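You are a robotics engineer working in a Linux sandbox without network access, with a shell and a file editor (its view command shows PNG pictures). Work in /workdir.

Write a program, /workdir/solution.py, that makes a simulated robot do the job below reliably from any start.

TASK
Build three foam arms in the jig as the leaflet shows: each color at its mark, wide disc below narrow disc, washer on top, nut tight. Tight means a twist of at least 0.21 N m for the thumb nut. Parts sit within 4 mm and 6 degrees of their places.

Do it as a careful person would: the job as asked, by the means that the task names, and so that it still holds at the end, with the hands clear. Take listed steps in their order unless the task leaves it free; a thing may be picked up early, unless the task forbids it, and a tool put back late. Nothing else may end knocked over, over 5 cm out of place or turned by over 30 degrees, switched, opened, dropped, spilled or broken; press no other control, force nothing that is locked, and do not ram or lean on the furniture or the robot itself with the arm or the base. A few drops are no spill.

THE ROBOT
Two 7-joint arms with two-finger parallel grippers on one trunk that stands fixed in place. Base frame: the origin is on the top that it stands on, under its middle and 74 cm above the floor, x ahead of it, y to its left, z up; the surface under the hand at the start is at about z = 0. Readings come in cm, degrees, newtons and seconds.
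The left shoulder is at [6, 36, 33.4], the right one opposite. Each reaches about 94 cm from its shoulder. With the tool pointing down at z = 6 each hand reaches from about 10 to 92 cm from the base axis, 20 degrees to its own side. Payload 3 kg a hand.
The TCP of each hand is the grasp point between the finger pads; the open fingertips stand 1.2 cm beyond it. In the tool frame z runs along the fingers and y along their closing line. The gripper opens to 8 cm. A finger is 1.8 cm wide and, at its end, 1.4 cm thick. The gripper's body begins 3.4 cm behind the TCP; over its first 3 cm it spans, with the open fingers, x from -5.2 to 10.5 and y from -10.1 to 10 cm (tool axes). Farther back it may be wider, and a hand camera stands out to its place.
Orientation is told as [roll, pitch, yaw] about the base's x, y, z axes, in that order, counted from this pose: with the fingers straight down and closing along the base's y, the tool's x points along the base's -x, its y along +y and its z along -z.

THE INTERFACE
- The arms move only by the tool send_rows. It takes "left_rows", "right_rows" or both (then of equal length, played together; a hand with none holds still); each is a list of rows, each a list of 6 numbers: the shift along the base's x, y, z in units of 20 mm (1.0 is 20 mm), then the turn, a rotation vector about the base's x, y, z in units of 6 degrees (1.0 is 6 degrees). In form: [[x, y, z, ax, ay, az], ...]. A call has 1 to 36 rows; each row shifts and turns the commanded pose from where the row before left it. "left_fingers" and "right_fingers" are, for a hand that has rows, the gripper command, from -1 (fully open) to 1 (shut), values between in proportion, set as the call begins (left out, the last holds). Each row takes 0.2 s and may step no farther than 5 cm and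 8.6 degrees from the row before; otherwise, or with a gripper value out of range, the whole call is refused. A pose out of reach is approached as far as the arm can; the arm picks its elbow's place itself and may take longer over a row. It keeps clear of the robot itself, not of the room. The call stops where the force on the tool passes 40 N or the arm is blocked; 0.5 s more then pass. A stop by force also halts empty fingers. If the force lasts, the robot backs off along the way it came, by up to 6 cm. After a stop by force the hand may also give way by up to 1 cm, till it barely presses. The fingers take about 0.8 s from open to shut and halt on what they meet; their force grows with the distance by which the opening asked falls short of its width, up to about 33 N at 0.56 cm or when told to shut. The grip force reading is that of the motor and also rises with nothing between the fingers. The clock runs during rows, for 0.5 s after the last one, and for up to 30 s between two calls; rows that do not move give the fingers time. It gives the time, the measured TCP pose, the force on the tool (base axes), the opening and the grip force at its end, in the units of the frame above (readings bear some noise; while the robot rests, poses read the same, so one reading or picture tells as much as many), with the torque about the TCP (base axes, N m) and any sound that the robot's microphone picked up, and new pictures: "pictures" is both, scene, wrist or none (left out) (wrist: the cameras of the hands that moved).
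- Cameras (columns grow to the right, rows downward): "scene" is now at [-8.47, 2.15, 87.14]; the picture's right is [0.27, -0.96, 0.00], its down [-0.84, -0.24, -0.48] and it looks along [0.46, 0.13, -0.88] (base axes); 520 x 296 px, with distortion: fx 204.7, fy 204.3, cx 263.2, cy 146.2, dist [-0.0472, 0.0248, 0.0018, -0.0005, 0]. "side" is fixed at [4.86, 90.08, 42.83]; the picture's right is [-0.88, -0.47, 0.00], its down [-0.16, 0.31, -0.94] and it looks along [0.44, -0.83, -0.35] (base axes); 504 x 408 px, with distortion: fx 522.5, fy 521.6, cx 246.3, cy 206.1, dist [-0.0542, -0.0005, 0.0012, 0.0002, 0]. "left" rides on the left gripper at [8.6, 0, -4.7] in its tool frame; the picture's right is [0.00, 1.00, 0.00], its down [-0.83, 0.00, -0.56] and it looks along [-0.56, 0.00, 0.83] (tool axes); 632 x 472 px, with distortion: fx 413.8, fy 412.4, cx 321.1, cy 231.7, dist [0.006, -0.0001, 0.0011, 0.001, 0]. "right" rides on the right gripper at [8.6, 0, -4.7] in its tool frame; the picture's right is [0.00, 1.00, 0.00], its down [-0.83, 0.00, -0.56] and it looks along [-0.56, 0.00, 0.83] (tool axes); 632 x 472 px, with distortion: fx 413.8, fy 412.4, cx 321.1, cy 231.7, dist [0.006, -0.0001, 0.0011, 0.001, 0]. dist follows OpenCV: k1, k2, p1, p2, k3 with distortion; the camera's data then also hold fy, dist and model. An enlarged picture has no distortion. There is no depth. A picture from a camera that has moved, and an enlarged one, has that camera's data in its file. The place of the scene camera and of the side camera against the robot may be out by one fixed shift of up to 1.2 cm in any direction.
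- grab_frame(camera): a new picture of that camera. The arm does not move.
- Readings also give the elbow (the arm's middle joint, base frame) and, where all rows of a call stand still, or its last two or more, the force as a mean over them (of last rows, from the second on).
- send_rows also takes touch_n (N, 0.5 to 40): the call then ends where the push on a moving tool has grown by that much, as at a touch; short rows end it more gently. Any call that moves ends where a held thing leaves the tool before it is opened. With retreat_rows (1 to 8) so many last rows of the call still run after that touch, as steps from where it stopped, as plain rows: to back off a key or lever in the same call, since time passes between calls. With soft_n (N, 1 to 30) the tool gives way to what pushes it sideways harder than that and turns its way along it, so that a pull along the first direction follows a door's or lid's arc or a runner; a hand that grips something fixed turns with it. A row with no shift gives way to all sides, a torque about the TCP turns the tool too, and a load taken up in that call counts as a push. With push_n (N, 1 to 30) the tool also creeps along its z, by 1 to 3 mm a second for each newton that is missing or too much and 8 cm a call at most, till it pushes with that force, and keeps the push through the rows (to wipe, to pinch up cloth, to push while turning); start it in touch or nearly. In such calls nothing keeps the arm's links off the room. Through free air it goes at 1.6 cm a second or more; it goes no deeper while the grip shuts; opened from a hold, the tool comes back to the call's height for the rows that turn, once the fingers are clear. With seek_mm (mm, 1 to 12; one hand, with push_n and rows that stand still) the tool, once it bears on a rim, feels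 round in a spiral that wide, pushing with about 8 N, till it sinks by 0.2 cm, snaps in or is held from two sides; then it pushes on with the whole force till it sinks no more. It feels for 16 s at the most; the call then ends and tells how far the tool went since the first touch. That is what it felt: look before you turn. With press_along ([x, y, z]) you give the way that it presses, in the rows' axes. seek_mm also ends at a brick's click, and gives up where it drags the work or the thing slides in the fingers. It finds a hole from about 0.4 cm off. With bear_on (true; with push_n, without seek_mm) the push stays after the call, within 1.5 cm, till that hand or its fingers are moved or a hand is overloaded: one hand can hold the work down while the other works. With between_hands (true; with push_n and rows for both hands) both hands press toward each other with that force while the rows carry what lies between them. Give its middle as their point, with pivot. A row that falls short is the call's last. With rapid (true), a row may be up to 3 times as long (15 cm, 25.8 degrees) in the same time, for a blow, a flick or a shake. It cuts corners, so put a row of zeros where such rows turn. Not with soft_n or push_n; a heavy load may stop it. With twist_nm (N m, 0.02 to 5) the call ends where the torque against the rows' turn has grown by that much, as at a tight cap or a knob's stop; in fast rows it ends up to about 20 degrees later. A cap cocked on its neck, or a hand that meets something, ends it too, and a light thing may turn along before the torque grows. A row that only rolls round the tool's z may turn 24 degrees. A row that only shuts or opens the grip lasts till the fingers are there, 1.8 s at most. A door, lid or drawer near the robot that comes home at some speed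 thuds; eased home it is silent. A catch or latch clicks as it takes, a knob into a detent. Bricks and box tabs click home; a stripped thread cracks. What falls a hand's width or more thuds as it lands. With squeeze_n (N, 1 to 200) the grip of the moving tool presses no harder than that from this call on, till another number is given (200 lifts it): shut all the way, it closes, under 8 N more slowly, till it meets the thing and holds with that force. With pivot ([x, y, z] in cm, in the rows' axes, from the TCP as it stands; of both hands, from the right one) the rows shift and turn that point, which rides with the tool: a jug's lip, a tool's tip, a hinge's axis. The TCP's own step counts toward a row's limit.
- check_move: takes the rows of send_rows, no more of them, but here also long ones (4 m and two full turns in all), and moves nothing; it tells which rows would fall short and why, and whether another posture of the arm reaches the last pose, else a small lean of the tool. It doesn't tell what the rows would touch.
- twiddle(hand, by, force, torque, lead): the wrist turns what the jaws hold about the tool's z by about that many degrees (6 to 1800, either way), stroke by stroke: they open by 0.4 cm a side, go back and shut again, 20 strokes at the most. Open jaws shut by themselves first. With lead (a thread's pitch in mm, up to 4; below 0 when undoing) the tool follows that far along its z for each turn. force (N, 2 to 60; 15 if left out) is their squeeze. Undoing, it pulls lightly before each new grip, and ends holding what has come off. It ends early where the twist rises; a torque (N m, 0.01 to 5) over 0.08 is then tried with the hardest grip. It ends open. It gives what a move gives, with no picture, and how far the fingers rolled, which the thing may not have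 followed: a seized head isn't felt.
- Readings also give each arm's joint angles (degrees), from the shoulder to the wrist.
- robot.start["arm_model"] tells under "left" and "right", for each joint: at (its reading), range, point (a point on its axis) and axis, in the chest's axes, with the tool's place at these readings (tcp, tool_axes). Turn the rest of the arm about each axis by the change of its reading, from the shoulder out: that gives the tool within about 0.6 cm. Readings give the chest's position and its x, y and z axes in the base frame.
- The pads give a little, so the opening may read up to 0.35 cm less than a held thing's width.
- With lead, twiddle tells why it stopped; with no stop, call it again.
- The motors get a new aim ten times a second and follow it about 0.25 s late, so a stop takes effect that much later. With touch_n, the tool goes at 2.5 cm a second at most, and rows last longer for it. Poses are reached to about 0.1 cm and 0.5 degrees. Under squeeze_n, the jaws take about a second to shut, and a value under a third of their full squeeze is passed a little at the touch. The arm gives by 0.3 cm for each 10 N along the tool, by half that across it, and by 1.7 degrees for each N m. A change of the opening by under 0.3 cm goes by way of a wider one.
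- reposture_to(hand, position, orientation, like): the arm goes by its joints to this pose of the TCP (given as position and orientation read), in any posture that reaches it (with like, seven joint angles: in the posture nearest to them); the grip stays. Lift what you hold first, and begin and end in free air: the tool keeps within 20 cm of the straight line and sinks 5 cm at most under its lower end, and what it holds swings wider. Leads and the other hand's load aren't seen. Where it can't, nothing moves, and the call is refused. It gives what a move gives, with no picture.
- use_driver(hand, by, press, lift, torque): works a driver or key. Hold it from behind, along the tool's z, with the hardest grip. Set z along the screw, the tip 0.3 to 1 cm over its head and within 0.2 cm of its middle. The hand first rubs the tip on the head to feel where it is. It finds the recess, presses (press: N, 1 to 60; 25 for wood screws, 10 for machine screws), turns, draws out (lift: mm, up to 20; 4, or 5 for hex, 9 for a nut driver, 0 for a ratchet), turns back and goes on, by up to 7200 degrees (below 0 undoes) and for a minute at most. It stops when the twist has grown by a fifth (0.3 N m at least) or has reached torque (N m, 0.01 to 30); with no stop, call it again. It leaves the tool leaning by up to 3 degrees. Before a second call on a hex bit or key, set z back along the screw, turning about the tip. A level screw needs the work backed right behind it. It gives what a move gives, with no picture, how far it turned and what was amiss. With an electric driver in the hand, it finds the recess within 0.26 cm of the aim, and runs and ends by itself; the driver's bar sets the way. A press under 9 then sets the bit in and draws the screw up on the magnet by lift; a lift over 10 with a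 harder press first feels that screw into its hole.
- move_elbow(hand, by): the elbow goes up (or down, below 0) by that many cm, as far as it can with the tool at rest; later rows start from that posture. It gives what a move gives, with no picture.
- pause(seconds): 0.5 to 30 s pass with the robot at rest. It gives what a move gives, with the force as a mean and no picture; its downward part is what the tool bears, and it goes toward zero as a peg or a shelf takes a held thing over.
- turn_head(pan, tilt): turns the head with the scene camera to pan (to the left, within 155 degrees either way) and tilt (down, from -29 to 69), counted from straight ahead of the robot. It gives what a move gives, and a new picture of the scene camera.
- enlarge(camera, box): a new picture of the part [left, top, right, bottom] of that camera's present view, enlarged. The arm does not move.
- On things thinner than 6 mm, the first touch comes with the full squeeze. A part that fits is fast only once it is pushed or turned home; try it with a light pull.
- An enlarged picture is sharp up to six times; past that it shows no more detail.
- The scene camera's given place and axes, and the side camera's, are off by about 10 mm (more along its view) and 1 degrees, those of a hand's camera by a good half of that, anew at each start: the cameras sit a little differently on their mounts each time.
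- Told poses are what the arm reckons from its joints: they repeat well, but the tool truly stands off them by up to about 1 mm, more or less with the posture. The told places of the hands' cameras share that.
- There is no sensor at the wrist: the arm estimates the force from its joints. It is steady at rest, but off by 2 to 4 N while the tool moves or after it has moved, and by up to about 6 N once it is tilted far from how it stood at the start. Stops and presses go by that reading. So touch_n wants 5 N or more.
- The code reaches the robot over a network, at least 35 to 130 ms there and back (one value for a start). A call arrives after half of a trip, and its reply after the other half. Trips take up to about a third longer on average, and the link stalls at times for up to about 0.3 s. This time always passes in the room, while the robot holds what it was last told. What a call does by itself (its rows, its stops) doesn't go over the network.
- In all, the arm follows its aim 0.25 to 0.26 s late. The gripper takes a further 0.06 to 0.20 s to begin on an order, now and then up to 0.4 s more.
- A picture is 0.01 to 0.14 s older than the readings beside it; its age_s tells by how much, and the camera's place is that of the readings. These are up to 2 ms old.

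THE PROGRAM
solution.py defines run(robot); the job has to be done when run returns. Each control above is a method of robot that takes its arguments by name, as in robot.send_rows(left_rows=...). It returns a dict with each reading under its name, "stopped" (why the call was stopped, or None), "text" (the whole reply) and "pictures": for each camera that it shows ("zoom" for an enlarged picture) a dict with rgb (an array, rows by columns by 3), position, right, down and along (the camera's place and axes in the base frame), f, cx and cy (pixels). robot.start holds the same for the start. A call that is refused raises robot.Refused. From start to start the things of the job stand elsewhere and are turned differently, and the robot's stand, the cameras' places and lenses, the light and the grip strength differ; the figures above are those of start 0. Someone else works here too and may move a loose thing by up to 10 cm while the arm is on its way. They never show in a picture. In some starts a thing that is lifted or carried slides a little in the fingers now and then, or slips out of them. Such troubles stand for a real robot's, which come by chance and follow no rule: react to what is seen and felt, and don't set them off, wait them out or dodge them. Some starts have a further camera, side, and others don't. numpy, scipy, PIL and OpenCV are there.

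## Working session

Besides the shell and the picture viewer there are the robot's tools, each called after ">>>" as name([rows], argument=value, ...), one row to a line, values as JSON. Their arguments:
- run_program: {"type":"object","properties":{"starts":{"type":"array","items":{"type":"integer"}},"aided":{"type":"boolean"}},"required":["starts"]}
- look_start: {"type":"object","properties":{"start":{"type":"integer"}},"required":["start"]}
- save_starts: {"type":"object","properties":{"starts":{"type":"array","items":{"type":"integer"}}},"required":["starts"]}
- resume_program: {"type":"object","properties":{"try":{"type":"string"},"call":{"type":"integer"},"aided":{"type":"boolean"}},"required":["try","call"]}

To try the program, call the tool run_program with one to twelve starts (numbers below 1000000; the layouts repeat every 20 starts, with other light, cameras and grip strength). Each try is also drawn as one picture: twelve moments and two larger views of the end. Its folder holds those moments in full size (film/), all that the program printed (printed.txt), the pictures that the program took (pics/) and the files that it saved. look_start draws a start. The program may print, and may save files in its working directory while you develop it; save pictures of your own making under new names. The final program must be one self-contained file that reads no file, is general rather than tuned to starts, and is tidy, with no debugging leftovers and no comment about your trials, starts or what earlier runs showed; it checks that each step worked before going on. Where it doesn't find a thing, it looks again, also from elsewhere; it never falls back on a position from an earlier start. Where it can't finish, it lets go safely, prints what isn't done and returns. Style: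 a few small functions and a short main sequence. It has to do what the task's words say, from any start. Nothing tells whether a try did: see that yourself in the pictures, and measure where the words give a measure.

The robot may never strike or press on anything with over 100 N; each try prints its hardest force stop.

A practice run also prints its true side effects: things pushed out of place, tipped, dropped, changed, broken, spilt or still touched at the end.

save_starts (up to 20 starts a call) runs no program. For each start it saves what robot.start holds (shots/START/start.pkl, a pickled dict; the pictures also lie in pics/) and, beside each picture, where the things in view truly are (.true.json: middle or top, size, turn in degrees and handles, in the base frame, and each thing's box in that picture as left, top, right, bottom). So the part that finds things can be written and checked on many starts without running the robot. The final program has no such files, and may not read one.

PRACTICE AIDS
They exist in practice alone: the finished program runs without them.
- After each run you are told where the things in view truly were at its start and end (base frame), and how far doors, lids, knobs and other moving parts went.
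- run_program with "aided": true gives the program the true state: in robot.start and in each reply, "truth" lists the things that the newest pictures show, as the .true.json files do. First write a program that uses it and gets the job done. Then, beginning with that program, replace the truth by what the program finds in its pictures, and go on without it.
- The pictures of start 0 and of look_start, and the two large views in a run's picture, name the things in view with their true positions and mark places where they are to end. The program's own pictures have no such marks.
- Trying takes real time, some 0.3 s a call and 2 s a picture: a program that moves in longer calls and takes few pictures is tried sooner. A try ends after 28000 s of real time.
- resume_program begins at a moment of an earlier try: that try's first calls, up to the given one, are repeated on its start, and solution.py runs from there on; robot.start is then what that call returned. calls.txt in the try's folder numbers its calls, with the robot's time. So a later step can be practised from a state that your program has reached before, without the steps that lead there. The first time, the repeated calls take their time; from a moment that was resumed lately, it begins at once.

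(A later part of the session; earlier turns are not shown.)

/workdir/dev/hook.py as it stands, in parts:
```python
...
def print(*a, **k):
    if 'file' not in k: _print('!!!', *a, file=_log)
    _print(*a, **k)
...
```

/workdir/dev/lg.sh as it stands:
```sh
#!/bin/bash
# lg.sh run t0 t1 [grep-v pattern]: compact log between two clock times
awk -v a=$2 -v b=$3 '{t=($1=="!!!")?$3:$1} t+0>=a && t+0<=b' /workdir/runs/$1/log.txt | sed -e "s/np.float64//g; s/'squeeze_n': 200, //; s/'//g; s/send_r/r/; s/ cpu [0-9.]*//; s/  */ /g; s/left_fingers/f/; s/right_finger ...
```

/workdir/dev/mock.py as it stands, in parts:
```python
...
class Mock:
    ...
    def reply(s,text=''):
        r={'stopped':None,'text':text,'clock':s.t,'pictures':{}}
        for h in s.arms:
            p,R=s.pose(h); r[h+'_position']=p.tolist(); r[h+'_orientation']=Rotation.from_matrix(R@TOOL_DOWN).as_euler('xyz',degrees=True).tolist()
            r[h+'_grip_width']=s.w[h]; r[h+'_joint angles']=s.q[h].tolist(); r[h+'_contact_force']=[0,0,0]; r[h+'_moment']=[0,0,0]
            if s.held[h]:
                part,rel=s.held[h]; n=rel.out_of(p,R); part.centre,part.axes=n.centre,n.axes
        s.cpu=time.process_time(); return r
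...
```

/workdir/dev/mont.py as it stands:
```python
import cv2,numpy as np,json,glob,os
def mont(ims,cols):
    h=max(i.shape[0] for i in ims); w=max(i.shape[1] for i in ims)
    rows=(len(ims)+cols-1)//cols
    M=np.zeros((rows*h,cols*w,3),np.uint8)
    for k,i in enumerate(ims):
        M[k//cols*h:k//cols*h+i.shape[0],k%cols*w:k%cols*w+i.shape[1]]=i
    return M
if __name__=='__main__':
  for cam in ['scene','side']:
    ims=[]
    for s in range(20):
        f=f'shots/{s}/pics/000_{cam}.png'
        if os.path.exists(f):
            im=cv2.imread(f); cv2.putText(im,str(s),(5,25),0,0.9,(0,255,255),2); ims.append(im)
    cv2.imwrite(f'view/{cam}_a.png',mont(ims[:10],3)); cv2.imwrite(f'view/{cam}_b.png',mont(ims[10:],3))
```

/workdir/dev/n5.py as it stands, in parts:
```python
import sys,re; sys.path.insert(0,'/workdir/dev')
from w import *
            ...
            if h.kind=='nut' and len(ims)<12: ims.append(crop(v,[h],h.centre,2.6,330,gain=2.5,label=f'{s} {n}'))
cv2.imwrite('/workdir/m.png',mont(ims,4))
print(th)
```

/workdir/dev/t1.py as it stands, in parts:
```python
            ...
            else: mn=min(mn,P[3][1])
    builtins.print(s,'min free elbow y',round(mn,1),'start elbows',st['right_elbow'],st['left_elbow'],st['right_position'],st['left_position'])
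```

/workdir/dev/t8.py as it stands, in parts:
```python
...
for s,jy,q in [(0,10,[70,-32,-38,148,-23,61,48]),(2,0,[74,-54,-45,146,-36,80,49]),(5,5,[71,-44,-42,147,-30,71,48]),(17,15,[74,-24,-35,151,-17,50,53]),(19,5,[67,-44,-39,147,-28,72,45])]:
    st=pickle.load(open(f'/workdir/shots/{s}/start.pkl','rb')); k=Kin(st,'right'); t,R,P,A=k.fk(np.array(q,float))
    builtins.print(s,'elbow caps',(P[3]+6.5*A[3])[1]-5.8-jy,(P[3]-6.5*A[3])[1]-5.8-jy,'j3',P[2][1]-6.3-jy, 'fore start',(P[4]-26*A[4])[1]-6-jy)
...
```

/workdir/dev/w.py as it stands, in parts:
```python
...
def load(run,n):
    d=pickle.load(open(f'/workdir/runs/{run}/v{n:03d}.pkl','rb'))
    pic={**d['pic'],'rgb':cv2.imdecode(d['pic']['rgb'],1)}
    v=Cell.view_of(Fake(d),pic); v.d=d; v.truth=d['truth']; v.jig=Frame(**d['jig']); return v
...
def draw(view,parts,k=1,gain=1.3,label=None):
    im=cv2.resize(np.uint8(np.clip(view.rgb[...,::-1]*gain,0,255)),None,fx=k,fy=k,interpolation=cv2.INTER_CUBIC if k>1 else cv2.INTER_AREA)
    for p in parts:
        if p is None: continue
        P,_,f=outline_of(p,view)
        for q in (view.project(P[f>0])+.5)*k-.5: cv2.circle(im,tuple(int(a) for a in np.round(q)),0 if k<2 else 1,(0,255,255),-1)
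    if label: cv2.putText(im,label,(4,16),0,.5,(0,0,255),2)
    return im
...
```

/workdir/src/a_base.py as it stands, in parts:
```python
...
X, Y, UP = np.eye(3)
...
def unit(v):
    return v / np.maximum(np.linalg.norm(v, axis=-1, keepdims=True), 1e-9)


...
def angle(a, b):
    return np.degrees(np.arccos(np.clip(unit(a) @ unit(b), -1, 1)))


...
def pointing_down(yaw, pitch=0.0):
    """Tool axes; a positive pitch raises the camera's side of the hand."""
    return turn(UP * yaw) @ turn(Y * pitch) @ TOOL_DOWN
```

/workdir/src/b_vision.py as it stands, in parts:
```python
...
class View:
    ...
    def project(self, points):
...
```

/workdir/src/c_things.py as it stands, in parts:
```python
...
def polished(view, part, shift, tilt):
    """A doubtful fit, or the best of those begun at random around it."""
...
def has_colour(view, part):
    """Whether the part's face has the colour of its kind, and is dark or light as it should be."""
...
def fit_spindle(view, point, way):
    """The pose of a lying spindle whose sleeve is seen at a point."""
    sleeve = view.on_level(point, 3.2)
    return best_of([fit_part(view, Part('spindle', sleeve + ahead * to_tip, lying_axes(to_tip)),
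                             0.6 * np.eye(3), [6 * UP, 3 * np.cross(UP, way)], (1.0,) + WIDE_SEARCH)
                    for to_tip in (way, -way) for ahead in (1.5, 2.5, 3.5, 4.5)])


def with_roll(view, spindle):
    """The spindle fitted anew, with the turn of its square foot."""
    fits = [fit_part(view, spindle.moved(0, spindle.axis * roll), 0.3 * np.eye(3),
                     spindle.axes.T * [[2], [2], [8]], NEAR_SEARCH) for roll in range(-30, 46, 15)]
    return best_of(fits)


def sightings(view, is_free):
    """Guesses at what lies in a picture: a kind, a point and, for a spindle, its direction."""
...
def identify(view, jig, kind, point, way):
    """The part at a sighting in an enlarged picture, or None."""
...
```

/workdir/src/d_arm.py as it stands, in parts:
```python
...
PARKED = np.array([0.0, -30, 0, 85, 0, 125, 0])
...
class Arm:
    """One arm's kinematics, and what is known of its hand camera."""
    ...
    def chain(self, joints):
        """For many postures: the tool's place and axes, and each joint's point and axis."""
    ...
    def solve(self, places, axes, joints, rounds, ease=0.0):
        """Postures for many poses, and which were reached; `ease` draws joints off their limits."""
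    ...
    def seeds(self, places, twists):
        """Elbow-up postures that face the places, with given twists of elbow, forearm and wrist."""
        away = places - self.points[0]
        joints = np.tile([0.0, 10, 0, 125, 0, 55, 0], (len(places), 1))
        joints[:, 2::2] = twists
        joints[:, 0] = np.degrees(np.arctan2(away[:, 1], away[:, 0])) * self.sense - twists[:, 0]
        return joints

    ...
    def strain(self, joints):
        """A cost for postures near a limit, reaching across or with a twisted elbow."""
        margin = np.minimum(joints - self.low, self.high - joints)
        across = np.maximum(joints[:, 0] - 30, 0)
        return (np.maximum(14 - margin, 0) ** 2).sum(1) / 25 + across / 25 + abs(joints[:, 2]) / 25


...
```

```bash
cd /workdir
cat > dev/n6.py <<'EOF'
import sys,re,json; sys.path.insert(0,'/workdir/dev')
from w import *
ims=[]
for s in (0,2,3,8,10,17):
    st=pickle.load(open(f'/workdir/shots/{s}/start.pkl','rb'))
    im=cv2.resize(st['pictures']['scene']['rgb'][...,::-1].copy(),None,fx=1.3,fy=1.3); cv2.putText(im,str(s),(4,16),0,.5,(0,0,255),2); ims.append(im)
cv2.imwrite('/workdir/m.png',mont(ims,2))
for s in range(20):
    st=pickle.load(open(f'/workdir/shots/{s}/start.pkl','rb')); print(s,st['pictures'].get('side',{}).get('position'),st['left_position'],end=' | ')
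EOF
python3 dev/n6.py; cat dev/mock.py
```

```text
0 [ 4.86 90.08 42.83] [43.51, 41.69, 36.17] | 1 [13.08 86.51 38.3 ] [55.44, 37.97, 27.85] | 2 [33.42 82.81 39.67] [54.18, 29.91, 32.33] | 3 [22.08 82.61 33.65] [54.64, 22.43, 30.94] | 4 [10.37 81.3  31.81] [49.17, 28.11, 33.23] | 5 [15.77 82.81 45.35] [53.07, 35.58, 26.06] | 6 [35.79 86.17 39.33] [46.36, 23.35, 31.21] | 7 [31.91 89.84 32.62] [47.38, 29.79, 29.09] | 8 [25.41 86.79 34.73] [59.4, 30.59, 35.08] | 9 [  9.84 121.63  53.  ] [46.81, 33.11, 31.04] | 10 [44.85 84.14 34.38] [53.13, 22.34, 27.22] | 11 [ 61.82 115.82  60.76] [47.33, 24.62, 29.85] | 12 [23.95 77.67 47.93] [53.45, 12.62, 35.57] | 13 [49.97 84.62 39.98] [49.48, 20.88, 33.49] | 14 [ 4.1  85.34 31.23] [44.76, 33.96, 34.49] | 15 [ 8.86 80.07 50.96] [47.53, 25.74, 35.71] | 16 [19.22 84.39 39.41] [49.13, 34.59, 32.53] | 17 [ 1.63 90.23 39.56] [48.45, 47.34, 35.46] | 18 [35.71 80.96 39.52] [52.87, 25.86, 34.75] | 19 [30.51 88.4  41.95] [51.84, 29.08, 34.41] | """kinematic mock + truth vision, to debug planner and logic"""
import sys,glob,json,pickle,time,copy,os
import numpy as np
os.chdir('/workdir')
exec(''.join(open(f).read() for f in sorted(glob.glob('/workdir/src/[a-f]_*.py'))))
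np.set_printoptions(precision=1,suppress=True,linewidth=220)
def kind_of(n): return 'spindle' if 'spindle' in n else n.replace('foam ','').replace('thick ','').replace('thumb ','')
def truth(s):
    seen={}
    for f in glob.glob(f'shots/{s}/pics/*.true.json'):
        for t in json.load(open(f))['things']: seen[(t['name'],tuple(t['centre']))]=t
    T=list(seen.values()); sp=[t for t in T if 'spindle' in t['name']]
    jx=max(t['centre'][0] for t in sp)-2; jy=sp[0]['centre'][1]-25
    parts=[]
    for t in T:
        c=np.array(t['centre'],float)
        if 'leaflet' in t['name']: leaf=Frame(np.array([c[0]-9.6,c[1],0]),0); continue
        k=kind_of(t['name'])
        if k=='spindle': ax=lying_axes(-Y)
        else:
            d=c[:2]-[jx,jy]; e=abs(d)-[17,35]; out=np.zeros(3); i=np.argmin(abs(e)); out[i]=np.sign(d[i])
            ax=turn(np.cross(UP,out)*t['tilt'])
        parts.append(Part(k,c,ax,1.0))
    return Frame(np.array([jx+1,jy,0.]),0),leaf,parts
class Mock:
    class Refused(Exception): pass
    def __init__(s,n,verbose=False):
        s.start=pickle.load(open(f'shots/{n}/start.pkl','rb')); s.jig,s.leaf,s.parts=truth(n)
        s.arms={h:Arm(s.start,h) for h in('left','right')}
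        s.q={h:s.arms[h].rest.copy() for h in s.arms}; s.w={h:8. for h in s.arms}; s.held={h:None for h in s.arms}
        s.t=0; s.verbose=verbose; s.cpu=time.process_time(); s.cpus=[]; s.log=[]; s.calls=0
    def pose(s,h):
        p,R=s.arms[h].chain(s.q[h][None])[:2]; return p[0],R[0]
    def enter(s):
        d=time.process_time()-s.cpu; s.t+=d+.1; s.cpus.append(d); s.calls+=1
    def reply(s,text=''):
        r={'stopped':None,'text':text,'clock':s.t,'pictures':{}}
        for h in s.arms:
            p,R=s.pose(h); r[h+'_position']=p.tolist(); r[h+'_orientation']=Rotation.from_matrix(R@TOOL_DOWN).as_euler('xyz',degrees=True).tolist()
            r[h+'_grip_width']=s.w[h]; r[h+'_joint angles']=s.q[h].tolist(); r[h+'_contact_force']=[0,0,0]; r[h+'_moment']=[0,0,0]
            if s.held[h]:
                part,rel=s.held[h]; n=rel.out_of(p,R); part.centre,part.axes=n.centre,n.axes
        s.cpu=time.process_time(); return r
    def reposture_to(s,hand,position,orientation,like):
        s.enter(); d=abs(s.q[hand]-like).max(); s.t+=1.2+d/45; s.q[hand]=np.array(like)
        if s.verbose: print(f'{s.t:6.1f} repost',hand,np.array(position),np.array(like).round())
        return s.reply()
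    def step_to(s,h,p,R):
        q,ok=s.arms[h].solve(p[None],R[None],s.q[h][None],12); s.q[h]=q[0]
        if not ok[0]: print('   !! row not reached',h,p,q[0])
    def send_rows(s,**k):
        s.enter(); h='left' if 'left_rows' in k else 'right'; rows=np.array(k[h+'_rows']); assert 1<=len(rows)<=36
        p,R=s.pose(h)
        if h+'_fingers' in k:
            w=(1-k[h+'_fingers'])*4; assert -1<=k[h+'_fingers']<=1; s.t+=.6
            if w>s.w[h]+.05 and s.held[h]:
                part=s.held[h][0]; s.held[h]=None
                if np.linalg.norm((part.centre-s.jig.origin)[0])<1 and part.centre[2]>9:
                    st=[x for x in STEPS if x.split(' {} ')[0]==part.kind.split()[0]][0]
                    if s.verbose or part.tilt>2: print('   released',part.kind,part.centre,'tilt %.0f'%part.tilt)
                    part.centre=np.r_[part.centre[:2],part.centre[2] if st=='nut' else STEPS[st]]; part.axes=np.eye(3)
                else:
                    print('   laid down',part.kind,part.centre,'tilt %.0f'%part.tilt)
                    if part.kind!='spindle': part.axes=np.eye(3); part.centre[2]=1.2+ROUND[part.kind][1]/2
            if w<.5:
                near=min(s.parts,key=lambda x:np.linalg.norm(x.centre-p))
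                if np.linalg.norm(near.centre-p)<1.7: s.held[h]=near,near.into(p,R); w=width_of(near.kind)-.07
            s.w[h]=w
        for r in rows:
            roll_only=np.linalg.norm(r[:3])<1e-6 and np.linalg.norm(np.cross(unit(r[3:]),R[:,2]))<.02
            assert np.linalg.norm(r[:3])*2<=5 and np.linalg.norm(r[3:])*6<=(24 if roll_only else 8.6),r
            p=p+r[:3]*2; R=turn(r[3:]*6)@R
            if abs(r).max()>0: s.step_to(h,p,R)
        if 'push_n' in k and s.held[h]:
            part=s.held[h][0]; floor=10 if part.kind=='spindle' else 18.1
            s.step_to(h,p-UP*np.clip(part.centre[2]-floor,0,1.3),R)
        s.t+=.2*len(rows)+.5
        if s.verbose>1: print(f'{s.t:6.1f} rows',h,len(rows),p,s.q[h].round(),{a:b for a,b in k.items() if 'rows' not in a})
        return s.reply()
    def twiddle(s,hand,**k):
        s.enter(); s.t+=12; s.w[hand]=3.6
        if s.held[hand]: s.held[hand][0].centre[2]=17.4
        s.held[hand]=None; return s.reply('stopped: the twist at the wrist rose to the torque asked for')
    def picture(s,h):
        p,R=s.pose(h); c=s.start['pictures'][h]; p0,R0=pose_in(s.start,h); M=R@R0.T
        return {**c,'position':p+M@(c['position']-p0),**{k:M@c[k] for k in('right','down','along')}}
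    def grab_frame(s,camera): s.enter(); s.cpu=time.process_time(); return {'pictures':{camera:s.picture(camera)}}
    def enlarge(s,camera,box): s.enter(); s.cpu=time.process_time(); return {'pictures':{'zoom':s.picture(camera)}}
def patch(m):
    g=globals()
    g['spot_jig']=lambda v:m.jig
    g['fit_jig']=lambda *a:(m.jig,np.zeros(6),1)
    g['colour_cast']=lambda *a:np.zeros(2)
    g['read_marks']=lambda *a:dict(green=9.,blue=0.,pink=-9.)
    g['fit_leaflet']=lambda *a:m.leaf
    g['has_colour']=lambda *a:True
    def near(kind,c):
        p=min((p for p in m.parts if p.kind==kind),key=lambda p:np.linalg.norm(p.centre-c)); return copy.deepcopy(p)
    def fit_part(view,part,*a):
        p=near(part.kind,part.centre)
        if np.linalg.norm(p.centre-part.centre)>1.5: return Part(part.kind,part.centre,part.axes,0.1)
        return Part(p.kind,p.centre,swing(part.axis,p.axis*np.sign(p.axis@part.axis))@part.axes,1.)
    g['fit_part']=fit_part
    g['sightings']=lambda view,free,*a:[(p.kind,p.centre,None) for p in m.parts if p.centre[2]<6 and view.shows(view.project(p.centre))]
    g['identify']=lambda view,jig,kind,point,*a:near(kind,point)
if __name__=='__main__':
    verbose=int(os.environ.get('V',0))
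    for n in map(int,sys.argv[1:]):
        m=Mock(n,verbose); patch(m); print('== start',n,m.jig.origin,len(m.parts))
        if len(m.parts)<15: print('   (only',len(m.parts),'parts known)')
        run(m); c=np.array(m.cpus); print('   time %.0f calls %d cpu %.0f max %.1f'%(m.t,m.calls,c.sum(),c.max()))
```

View /workdir/m.png

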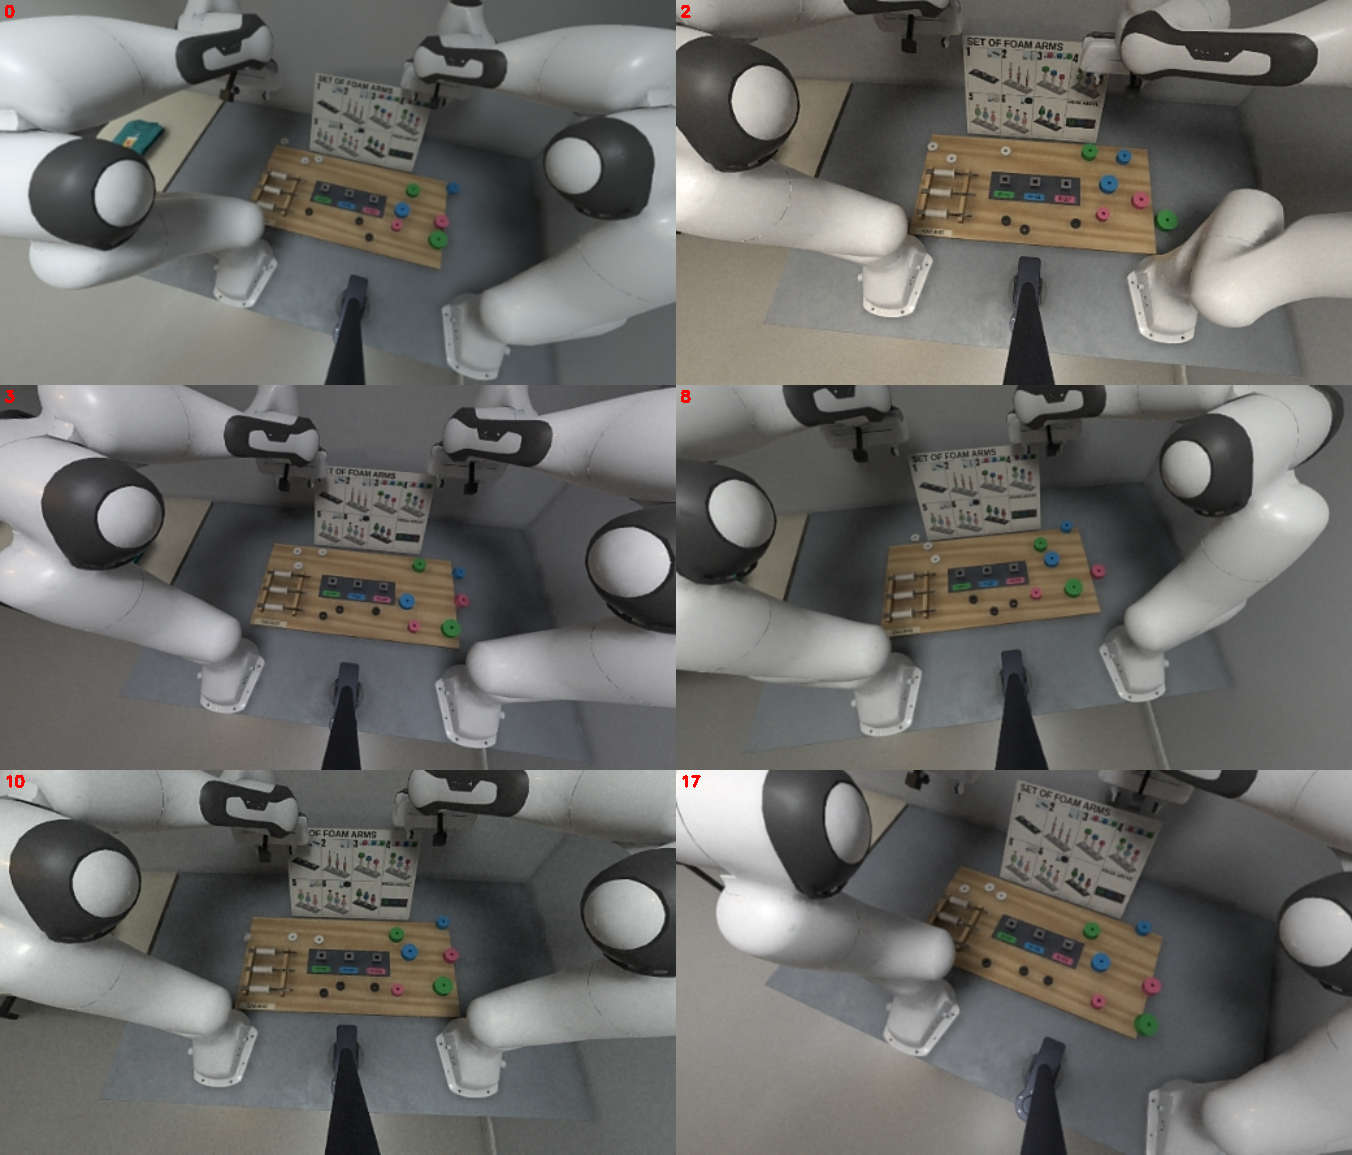

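```bash
cd /workdir && cat > dev/n7.py <<'EOF'
import sys,re,json; sys.path.insert(0,'/workdir/dev')
from w import *
st=pickle.load(open('/workdir/shots/0/start.pkl','rb')); arm=Arm(st,'left')
print(arm.low,arm.high,arm.sense,arm.lens,arm.sight, arm.chain(PARKED[None])[0])
def cam(q):
    p,R=arm.chain(q[None])[:2]; p,R=p[0],R[0]; return p,R,p+R@arm.lens,R@arm.sight
for eye in ((14,70,42),(18,72,40),(20,68,42),(12,72,45)):
    eye=np.array(eye,float); d=unit(np.array([35,5,5.])-eye)
    head=np.degrees(np.arctan2(d[1],d[0])); slant=angle(d,-UP)
    for sgn in (1,):
        R=pointing_down(head,angle(arm.sight,UP)-slant); 
        place=eye-R@arm.lens
        tw=np.array(list(itertools.product((0,35,-35),(0,),(-150,-45,60))))
        q=arm.seeds(np.tile(place,(len(tw),1)),tw); q,ok=arm.solve(np.tile(place,(len(tw),1)),np.tile(R,(len(tw),1,1)),q,50,.3)
        print(eye,place,R@arm.sight,d); 
        for a in q[ok]: print('   ',a.round(),arm.strain(a[None]))
EOF
python3 dev/n7.py
```

```text
[-164.  -99. -164.    6. -164.  -33. -209.] [164.  99. 164. 174. 164. 179. 119.] -1.0 [ 8.58  0.   -4.77] [-0.56 -0.    0.83] [[32.85 36.   72.99]]
[14. 70. 42.] [17.01 60.66 41.69] [ 0.27 -0.84 -0.48] [ 0.27 -0.84 -0.48]
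    [ -77.  -38.   -0.  140.   14.  101. -149.] [0.]
    [ -77.  -38.   -0.  140.   14.  101. -149.] [0.01]
    [-124.  -47.   34.  137.   27.  112. -174.] [1.36]
    [-123.  -47.   33.  137.   27.  112. -173.] [1.34]
    [ -30.  -48.  -35.  140.   -3.   98. -124.] [1.39]
    [ -29.  -49.  -35.  140.   -3.   99. -123.] [1.41]
[18. 72. 40.] [20.41 62.48 39.96] [ 0.22 -0.86 -0.45] [ 0.22 -0.86 -0.45]
    [ -72.  -31.   -0.  137.   15.   98. -149.] [0.]
    [ -72.  -31.   -0.  137.   15.   98. -149.] [0.]
    [-116.  -39.   35.  136.   27.  107. -168.] [1.39]
    [-116.  -38.   34.  136.   27.  107. -168.] [1.37]
    [ -29.  -39.  -35.  138.    1.   95. -129.] [1.4]
    [ -28.  -39.  -35.  138.    1.   95. -129.] [1.41]
[20. 68. 42.] [22.27 58.46 41.47] [ 0.2  -0.84 -0.5 ] [ 0.2  -0.84 -0.5 ]
    [ -66.  -38.   -0.  141.   15.   99. -143.] [0.]
    [ -66.  -38.   -0.  141.   15.   99. -143.] [0.01]
    [-114.  -48.   34.  138.   30.  111. -168.] [1.35]
    [-113.  -48.   33.  138.   30.  110. -167.] [1.33]
    [ -20.  -49.  -35.  141.   -3.   95. -117.] [1.38]
    [ -18.  -50.  -35.  141.   -3.   95. -117.] [1.41]
[12. 72. 45.] [15.18 62.72 44.52] [ 0.28 -0.82 -0.49] [ 0.28 -0.82 -0.49]
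    [ -81.  -35.   -0.  134.   12.  105. -151.] [0.]
    [ -81.  -35.   -0.  134.   12.  105. -151.] [0.01]
    [-129.  -45.   34.  131.   25.  114. -175.] [1.36]
    [-128.  -44.   33.  132.   25.  114. -174.] [1.34]
    [ -33.  -45.  -35.  134.   -3.  102. -126.] [1.38]
    [ -31.  -46.  -35.  134.   -3.  102. -125.] [1.41]
```

```bash
cd /workdir && for s in 8 0; do W=190 bash dev/lg.sh 016_start$s 0 125 "identify.*None|#.* r [lr] " | grep -E "spindle|survey|!!!|repost|====" | head -34; done; for s in 0 2 4 8 10 17; do grep -c identify runs/016_start$s/log.txt;  grep -c "identify.*None" runs/016_start$s/log.txt; grep survey runs/016_start$s/log.txt | cut -c1-8; done | xargs
```

```text
 2.3 #1 repost r 0 [32.91, -36.04, 73.01] F [0.3, 2.4, 0.1] Mz -0.16 w 8.0
 4.6 #2 repost l 0 [32.87, 35.99, 72.97] F [0.9, -0.2, 0.3] Mz -0.08 w 8.0
 6.9 #3 repost r 0 [37.93, 5.04, 34.49] F [0.4, 0.1, 0.3] Mz -0.15 w 8.0
 9.5 #5 repost r 0 [33.38, 1.49, 17.76] F [-0.2, 0.3, 1.3] Mz -0.05 w 8.0
 12.0 #7 repost r 0 [33.86, 5.06, 18.24] F [-0.1, 0.3, 0.3] Mz -0.1 w 8.0
 14.4 #9 repost r 0 [31.52, 7.83, 17.76] F [2.2, 1.2, 0.2] Mz -0.21 w 8.0
 16.9 #11 repost r 0 [49.07, -14.0, 51.81] F [-0.2, 1.8, -0.1] Mz -0.18 w 8.0
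 19.1 #12 repost r 0 [32.83, -36.07, 72.95] F [1.7, 1.4, 0.1] Mz -0.1 w 8.0
 20.9 #13 repost l 0 [37.97, 4.9, 34.39] F [-0.5, 0.5, 1.0] Mz 0.19 w 8.0
 23.8 #15 repost l 0 [33.23, 0.88, 17.81] F [-0.5, 0.1, 1.2] Mz 0.11 w 8.0
 26.6 #17 repost l 0 [34.69, 4.25, 18.35] F [-0.4, -1.1, 0.0] Mz 0.0 w 8.0
 29.1 #19 repost l 0 [34.12, 7.86, 17.81] F [0.0, -2.1, -0.2] Mz 0.06 w 8.0
 31.6 #21 repost l 0 [36.86, 32.0, 34.53] F [-0.7, -1.5, -0.5] Mz -0.29 w 8.0
 31.6 identify v10 spindle [37.06 32.38 2.4 ] -> spindle [37.08 30.04 3.72] tilt 89.9 sh 0.91 ERR [0.08 0.04 0.12] tt 90
 31.6 identify v11 spindle [30.26 32.38 2.4 ] -> spindle [30.56 29.97 3.53] tilt 89.3 sh 0.92 ERR [ 0.06 -0.03 -0.07] tt 90
 40.9 #41 repost l 0 [37.01, 4.94, 34.56] F [0.0, 2.0, -0.2] Mz 0.28 w 8.0
 40.9 identify v34 spindle [23.41 34.41 2.4 ] -> spindle [23.96 29.85 3.93] tilt 89.8 sh 0.94 ERR [-0.04 -0.15 0.33] tt 90
 50.2 #60 repost l 0 [37.19, -22.06, 34.55] F [0.0, 0.5, 1.1] Mz 0.03 w 8.0
 50.2 survey Frame(origin=array([53.43, 5.12, 0. ]), yaw=(0.25685219452136954)) [narrow blue disc, narrow green disc, narrow pink disc, nut, nut, nut, spindle, spindle, washer, washer, washe
 50.2 ===== green spindle call 74
 57.4 #75 repost l 0 [37.21, -22.04, 34.54] F [0.0, -0.3, 1.1] Mz 0.05 w 8.0
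 65.9 #90 repost l 0 [37.01, 5.02, 34.49] F [-0.8, -1.6, 1.1] Mz -0.01 w 8.0
 65.9 identify v77 spindle [23.39 34.68 2.4 ] -> spindle [23.96 29.84 3.92] tilt 89.8 sh 0.94 ERR [-0.04 -0.16 0.32] tt 90
 73.1 #106 repost l 0 [36.85, 32.03, 34.57] F [0.1, -1.6, -0.1] Mz 0.04 w 8.0
 73.1 identify v90 spindle [37.15 32.43 2.4 ] -> spindle [37.08 30.02 3.66] tilt 89.7 sh 0.91 ERR [0.08 0.02 0.06] tt 90
 73.1 identify v91 spindle [30.35 32.43 2.4 ] -> spindle [30.57 29.98 3.6 ] tilt 89.4 sh 0.94 ERR [ 0.07 -0.02 -0. ] tt 90
 83.2 #126 repost l 0 [46.1, -9.04, 34.52] F [-0.1, -0.2, 0.0] Mz 0.02 w 8.0
 93.8 #140 repost l 0 [32.97, 35.94, 72.92] F [-0.5, 0.0, 1.1] Mz 0.08 w 8.0
 95.7 #141 repost r 0 [46.29, -36.95, 34.5] F [-1.4, 0.5, -0.4] Mz -0.12 w 8.0
 102.6 #150 repost r 0 [27.07, -9.08, 34.5] F [-1.4, 0.2, 0.5] Mz -0.19 w 8.0
 112.2 #165 repost r 0 [27.29, -37.13, 34.49] F [0.0, 1.2, -0.1] Mz -0.13 w 8.0
 119.3 #172 repost r 0 [45.88, 19.02, 34.51] F [-0.5, 0.7, 1.4] Mz -0.18 w 8.0
 119.3 identify v150 spindle [36.49 33.28 2.4 ] -> spindle [36.96 30.02 3.72] tilt 89.9 sh 0.93 ERR [-0.04 0.02 0.12] tt 90
 119.3 identify v151 spindle [29.69 33.28 2.4 ] -> spindle [30.45 30.02 3.67] tilt 90.0 sh 0.93 ERR [-0.05 0.02 0.07] tt 90
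 3.1 #1 repost r 0 [32.91, -36.01, 72.94] F [-0.2, 0.3, -0.3] Mz -0.09 w 8.0
 5.6 #2 repost l 0 [32.84, 36.0, 73.03] F [-0.2, 0.4, 0.7] Mz 0.06 w 8.0
 6.5 #3 repost l 0 [32.87, 36.0, 73.02] F [0.0, 0.4, 0.0] Mz 0.06 w 8.0
 9.3 #4 repost r 0 [38.0, 4.95, 34.48] F [0.7, 0.2, -0.4] Mz -0.11 w 8.0
 11.8 #6 repost r 0 [34.68, 6.38, 17.85] F [0.9, -0.7, 1.0] Mz -0.11 w 8.0
 14.3 #8 repost r 0 [35.33, 9.92, 18.29] F [0.3, -0.2, -0.6] Mz -0.15 w 8.0
 16.7 #10 repost r 0 [33.09, 12.59, 17.78] F [0.2, -1.2, -0.7] Mz -0.16 w 8.0
 19.8 #12 repost r 0 [50.37, -12.4, 52.72] F [0.6, -1.0, -0.7] Mz -0.05 w 8.0
 22.0 #13 repost r 0 [32.8, -35.94, 73.01] F [1.4, 0.4, -0.3] Mz -0.14 w 8.0
 23.8 #14 repost l 0 [37.98, 4.97, 34.47] F [0.7, 1.5, 0.5] Mz 0.08 w 8.0
 26.7 #16 repost l 0 [33.05, 7.47, 17.78] F [-0.2, 1.3, 0.9] Mz 0.08 w 8.0
 29.4 #18 repost l 0 [34.5, 10.67, 18.36] F [0.6, 0.7, 0.6] Mz 0.05 w 8.0
 32.0 #20 repost l 0 [33.97, 14.3, 17.83] F [-0.1, -0.1, 1.7] Mz 0.14 w 8.0
 34.5 #22 repost l 0 [37.08, 37.09, 34.46] F [1.0, 1.0, 0.4] Mz 0.0 w 8.0
 34.5 identify v10 spindle [37.08 37.44 2.4 ] -> spindle [37.05 35.02 3.65] tilt 89.5 sh 0.92 ERR [0.05 0.02 0.05] tt 90
 34.5 identify v11 spindle [30.28 37.44 2.4 ] -> spindle [30.54 35.02 3.62] tilt 89.5 sh 0.88 ERR [0.04 0.02 0.02] tt 90
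 34.5 identify v14 spindle [23.48 37.84 2.4 ] -> spindle [24.05 35.03 3.64] tilt 89.7 sh 0.90 ERR [0.05 0.03 0.04] tt 90
 40.8 #35 repost l 0 [37.04, 9.97, 34.52] F [1.8, 2.0, 1.2] Mz 0.11 w 8.0
 49.0 #50 repost l 0 [37.06, -16.93, 34.46] F [2.2, 0.9, 1.2] Mz 0.04 w 8.0
 49.0 survey Frame(origin=array([53.46, 10. , 0. ]), yaw=(0.0663949378756521)) [narrow blue disc, narrow green disc, narrow pink disc, nut, nut, nut, spindle, spindle, spindle, washer, washe
 49.0 ===== green spindle call 65
 61.3 #66 repost l 0 [38.6, 34.69, 24.04] F [0.4, 1.0, 1.1] Mz 0.09 w 8.0
 62.5 refit v50 spindle [37.05 34.97 3.64] tilt 89.8 sh 0.91 ERR [ 0.05 -0.03 0.04] tt 90 moved [-0. -0.05 -0.01]
 64.0 refit v51 spindle [37.03 34.96 3.67] tilt 89.7 sh 0.86 ERR [ 0.03 -0.04 0.07] tt 90 moved [-0.02 -0.01 0.03]
 70.9 held v52 spindle [38.57 33.98 23.62] tilt 89.3 sh 0.80 ERR [ 0.07 -0.02 0.02] tt 90 intool [ 0.66 -0.01 0.29] [ 0.98 0. -0.18]
 73.8 #77 repost l 0 [36.11, 19.38, 29.01] F [0.6, 3.7, 0.2] Mz 0.02 w 2.05
 73.8 held v53 spindle [35.98 18.86 29.61] tilt 0.7 sh 0.81 ERR [0.08 0.06 0.11] tt 0 intool [ 0.69 -0.02 0.42] [ 0.98 0. -0.2 ]
 75.4 held v54 spindle [36.04 19.02 14.9 ] tilt 0.3 sh 0.87 ERR [0.04 0.02 0.1 ] tt 0 intool [0.7 0. 0.42] [ 0.98 0. -0.2 ]
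!!! At 88 s: the spindle did not go home.
 89.6 ===== green spindle call 89
 90.7 #90 repost l 0 [36.18, 19.6, 28.99] F [-1.6, 4.4, 0.2] Mz 0.24 w 2.05
 90.7 held v55 spindle [36.06 19.04 29.6 ] tilt 0.3 sh 0.82 ERR [0.06 0.04 0.1 ] tt 1 intool [ 0.71 -0.04 0.44] [ 0.98 0. -0.19]
 92.3 held v56 spindle [36.04 18.94 14.81] tilt 0.1 sh 0.80 ERR [0.04 0.04 0.11] tt 0 intool [ 0.7 -0.03 0.41] [ 0.98 0. -0.19]
 108.0 sight_stack v57 spindle [36.01 19.03 10. ] tilt 0.0 sh 0.76 ERR [0.01 0.03 0. ] tt 0 off [-0.04 0.02 0. ]
38 14 49.0 s 181 95 51.0 s 183 90 48.5 s 193 97 50.2 s 298 143 53.4 s 104 42 45.7 s
```

```bash
cd /workdir && cat > dev/n8.py <<'EOF'
import sys,re,json; sys.path.insert(0,'/workdir/dev')
from w import *
ims=[]
for s in (8,2,4,10):
    run=f'016_start{s}'
    n=9; v=load(run,n)
    im=draw(v,[]); 
    for k,p,w in sightings(v,lambda pts:np.ones(pts.shape[:2],bool)):
        if k=='spindle': cv2.circle(im,tuple(np.int32(v.project(p))),6,(0,0,255),2)
    ims.append(im)
    os.system(f"grep survey /workdir/runs/{run}/log.txt | grep -o \"'spindle'\" | wc -l")
cv2.imwrite('/workdir/m.png',mont(ims,2))
EOF
python3 dev/n8.py; W=150 bash dev/lg.sh 016_start8 30 41 "#" | head -24
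```

```text
2
2
2
2
 31.6 identify v10 spindle [37.06 32.38 2.4 ] -> spindle [37.08 30.04 3.72] tilt 89.9 sh 0.91 ERR [0.08 0.04 0.12] tt 90
 31.6 identify v11 spindle [30.26 32.38 2.4 ] -> spindle [30.56 29.97 3.53] tilt 89.3 sh 0.92 ERR [ 0.06 -0.03 -0.07] tt 90
 31.6 identify v12 spindle [48.86 25.78 2.4 ] -> None
 31.6 identify v13 spindle [44.66 22.78 2.4 ] -> None
 31.6 identify v14 spindle [23.26 33.18 2.4 ] -> None
 31.6 identify v15 washer [43.86 22.98 2.4 ] -> washer [44.03 22.88 1.6 ] tilt 0.0 sh 0.98 ERR [0.13 0.08 0. ] tt 0
 31.6 identify v16 washer [49.46 25.78 2.4 ] -> washer [49.93 25.71 1.6 ] tilt 0.0 sh 0.98 ERR [0.13 0.11 0. ] tt 0
 31.6 identify v17 washer [23.66 36.58 2.4 ] -> None
 31.6 identify v18 washer [54.06 30.98 2.4 ] -> washer [55.21 31.01 0.4 ] tilt 0.0 sh 0.94 ERR [ 0.11 0.11 -0. ] tt 0
 31.6 identify v19 washer [23.46 30.18 2.4 ] -> None
 31.6 identify v20 washer [19.46 36.98 2.4 ] -> None
 31.6 identify v21 nut [22.46 3.98 2.4 ] -> nut [22.32 3.86 1.9 ] tilt 0.0 sh 0.95 ERR [ 0.22 -0.04 -0. ] tt 0
 31.6 identify v22 nut [27.06 10.38 2.4 ] -> nut [27.08 10.28 1.9 ] tilt 0.0 sh 0.95 ERR [ 0.18 -0.02 -0. ] tt 0
 31.6 identify v23 nut [25.06 34.98 2.4 ] -> None
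 31.6 identify v24 nut [24.06 23.18 2.4 ] -> None
 31.6 identify v25 nut [24.26 26.78 2.4 ] -> None
 31.6 identify v26 nut [25.26 30.98 2.4 ] -> None
 31.6 identify v27 nut [31.46 18.18 2.4 ] -> None
 40.9 identify v29 wide green disc [ 45.41 -14.59 2.4 ] -> narrow green disc [ 45.21 -14.43 2.45] tilt 0.0 sh 0.99 ERR [ 0.21 0.07 -0.05] tt 0
 40.9 identify v30 wide green disc [ 27.01 -22.59 2.4 ] -> wide green disc [ 27.04 -22.61 2.45] tilt 0.0 sh 0.99 ERR [ 0.24 -0.01 -0.05] tt 0
 40.9 identify v31 wide blue disc [ 38.61 -17.59 2.4 ] -> wide blue disc [ 38.61 -17.35 2.45] tilt 0.0 sh 0.98 ERR [ 0.21 0.05 -0.05] tt 0
 40.9 identify v32 wide blue disc [ 51.81 -25.19 2.4 ] -> narrow blue disc [ 51.85 -25.07 2.45] tilt 0.0 sh 1.00 ERR [ 0.25 0.13 -0.05] tt 0
 40.9 identify v33 wide pink disc [ 26.41 -10.39 2.4 ] -> narrow pink disc [ 26.46 -10.12 2.45] tilt 0.0 sh 0.99 ERR [ 0.16 -0.02 -0.05] tt 0
 40.9 identify v34 spindle [23.41 34.41 2.4 ] -> spindle [23.96 29.85 3.93] tilt 89.8 sh 0.94 ERR [-0.04 -0.15 0.33] tt 90
```

```bash
cd /workdir && cat > dev/n8.py <<'EOF'
import sys,re,json; sys.path.insert(0,'/workdir/dev')
from w import *
ims=[]
for s in (8,2,4,10):
    run=f'016_start{s}'
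    n=9; v=load(run,n)
    im=draw(v,[]); 
    S=[(p,w) for k,p,w in sightings(v,lambda pts:np.ones(pts.shape[:2],bool)) if k=='spindle']
    for p,w in S: cv2.circle(im,tuple(np.int32(v.project(p))),6,(0,0,255),2)
    ims.append(im)
    for l in open(f'/workdir/runs/{run}/log.txt'):
        m=re.match(r' *([\d.]+) identify v(\d+) spindle \[(.*?)\] -> None',l)
        if m and float(m[1])<42:
            p=np.array(m[3].split(),float)
            if p[0]<v.jig.origin[0]-8 and abs(p[1]-v.jig.origin[1]-27)<5:
                z=load(run,int(m[2])); w=min(S,key=lambda a:np.linalg.norm(a[0]-p))[1]
                a=fit_spindle(z,p,w); b=polished(z,a,.3,2); c=with_roll(z,b); print(s,p,w,[(x.centre,round(x.share,2),has_colour(z,x)) for x in(a,b,c)])
                if s in(8,2): ims.append(draw(z,[c]))
cv2.imwrite('/workdir/m.png',mont([cv2.resize(i,(500,374)) for i in ims],3))
EOF
python3 dev/n8.py
```

```text
8 [23.26 33.18  2.4 ] [0.38 0.92 0.  ] [(array([22.06, 30.39,  3.1 ]), np.float64(0.18), np.True_), (array([22.06, 30.39,  3.1 ]), np.float64(0.18), np.True_), (array([22.06, 30.39,  3.07]), np.float64(0.18), np.True_)]
2 [18.08 28.46  2.4 ] [0.38 0.92 0.  ] [(array([20.  , 32.18,  3.25]), np.float64(0.18), np.True_), (array([20.  , 32.18,  3.25]), np.float64(0.18), np.True_), (array([20.  , 32.18,  3.28]), np.float64(0.18), np.True_)]
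4 [18.   28.55  2.4 ] [0.38 0.92 0.  ] [(array([19.49, 31.18,  3.19]), np.float64(0.19), np.True_), (array([19.49, 31.18,  3.19]), np.float64(0.19), np.True_), (array([19.5 , 31.2 ,  3.18]), np.float64(0.18), np.True_)]
10 [18.05 28.5   2.4 ] [0.38 0.92 0.  ] [(array([16.91, 25.54,  3.36]), np.float64(0.21), np.True_), (array([16.91, 25.54,  3.36]), np.float64(0.21), np.True_), (array([16.91, 25.53,  3.36]), np.float64(0.24), np.True_)]
```

View /workdir/m.png

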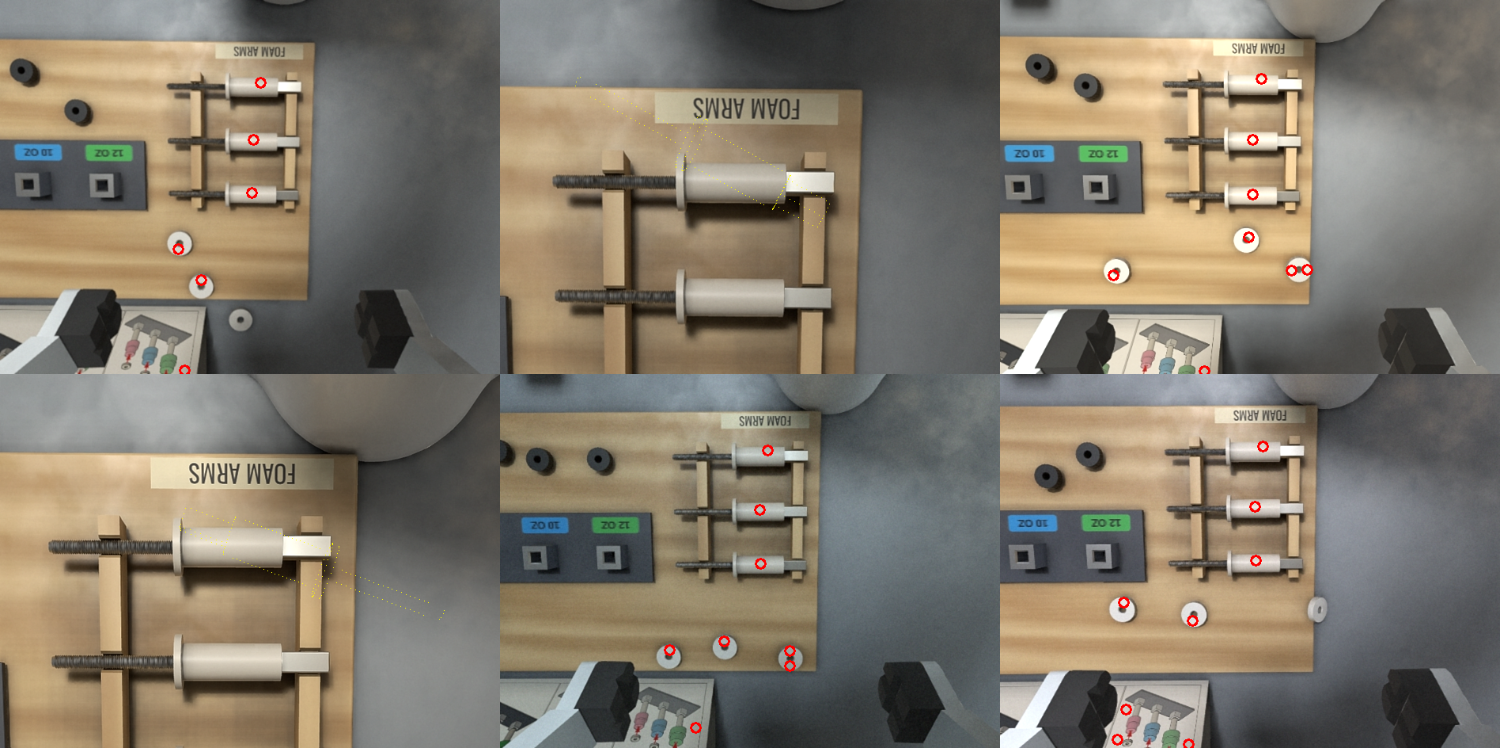

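```bash
cd /workdir && grep -h '!!!' runs/016_start10/log.txt | cut -c1-110 | uniq | head -24; echo; Q=1 W=200 bash dev/lg.sh 016_start17 583 600 "identify" | head -12; grep -n "refused" runs/016_start*/log.txt | cut -c1-250
```

```text
!!! Looking elsewhere: no arm can look there.
!!! At 192 s: the spindle lay badly in the fingers.
!!! At 342 s: the spindle did not go home.
!!! At 370 s: the spindle did not go home.
!!! At 405 s: the spindle was not seen in its place.
!!! At 417 s: there is no room to grasp a spindle.
!!! At 450 s: the hand fell short of its aim (stopped in row 5 (right hand): the force on the tool changed by 
!!! At 486 s: the hand fell short of its aim (stopped in row 5 (right hand): the force on the tool changed by 
!!! At 522 s: the hand fell short of its aim (stopped in row 4 (right hand): the force on the tool changed by 
!!! At 558 s: the hand fell short of its aim (stopped in row 4 (right hand): the force on the tool changed by 
!!! At 576 s: there is no room to grasp a spindle.
!!! At 594 s: there is no room to grasp a spindle.
!!! Not done: pink spindle, green wide disc, blue wide disc, pink wide disc, green narrow disc, blue narrow di

 585.9 #367 repost l 0 [36.93, -12.08, 34.52] q [50 15 -1 97 21 88 45] F [2.6, 1.0, 1.7] Mz -0.11 w 8.0
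 595.4 #381 repost l 0 [32.82, 36.08, 72.97] q [ 0 -30 0 85 0 125 0] F [2.3, 0.8, -0.2] Mz -0.07 w 8.0
!!! At 595 s: reposture_to was refused: it found no way there; nothing moved.
 596.4 #383 r r 1 {f: -1.0} [32.89, -36.01, 72.98] q [ -2 -30 1 85 1 125 -1] F [0.8, -1.7, 1.5] Mz 0.09 w 7.96
 596.4 ===== pink spindle call 383
 596.4 sight_stack v175 spindle [36.13 6.17 10.01] tilt 0.0 sh 0.21 ERR [ 0.03 -8.83 0.01] tt 0 off [0.14 0.16 0. ]
 598.3 #385 repost r 0 [50.6, -8.5, 55.4] q [23 -4 7 90 3 95 29] F [0.9, 0.6, -1.2] Mz 0.23 w 7.96
 598.3 !! posture differs [ 56. 0. 0. 133. 5. 49. 53.]
runs/016_start17/log.txt:402:!!! At 595 s: reposture_to was refused: it found no way there; nothing moved.
```

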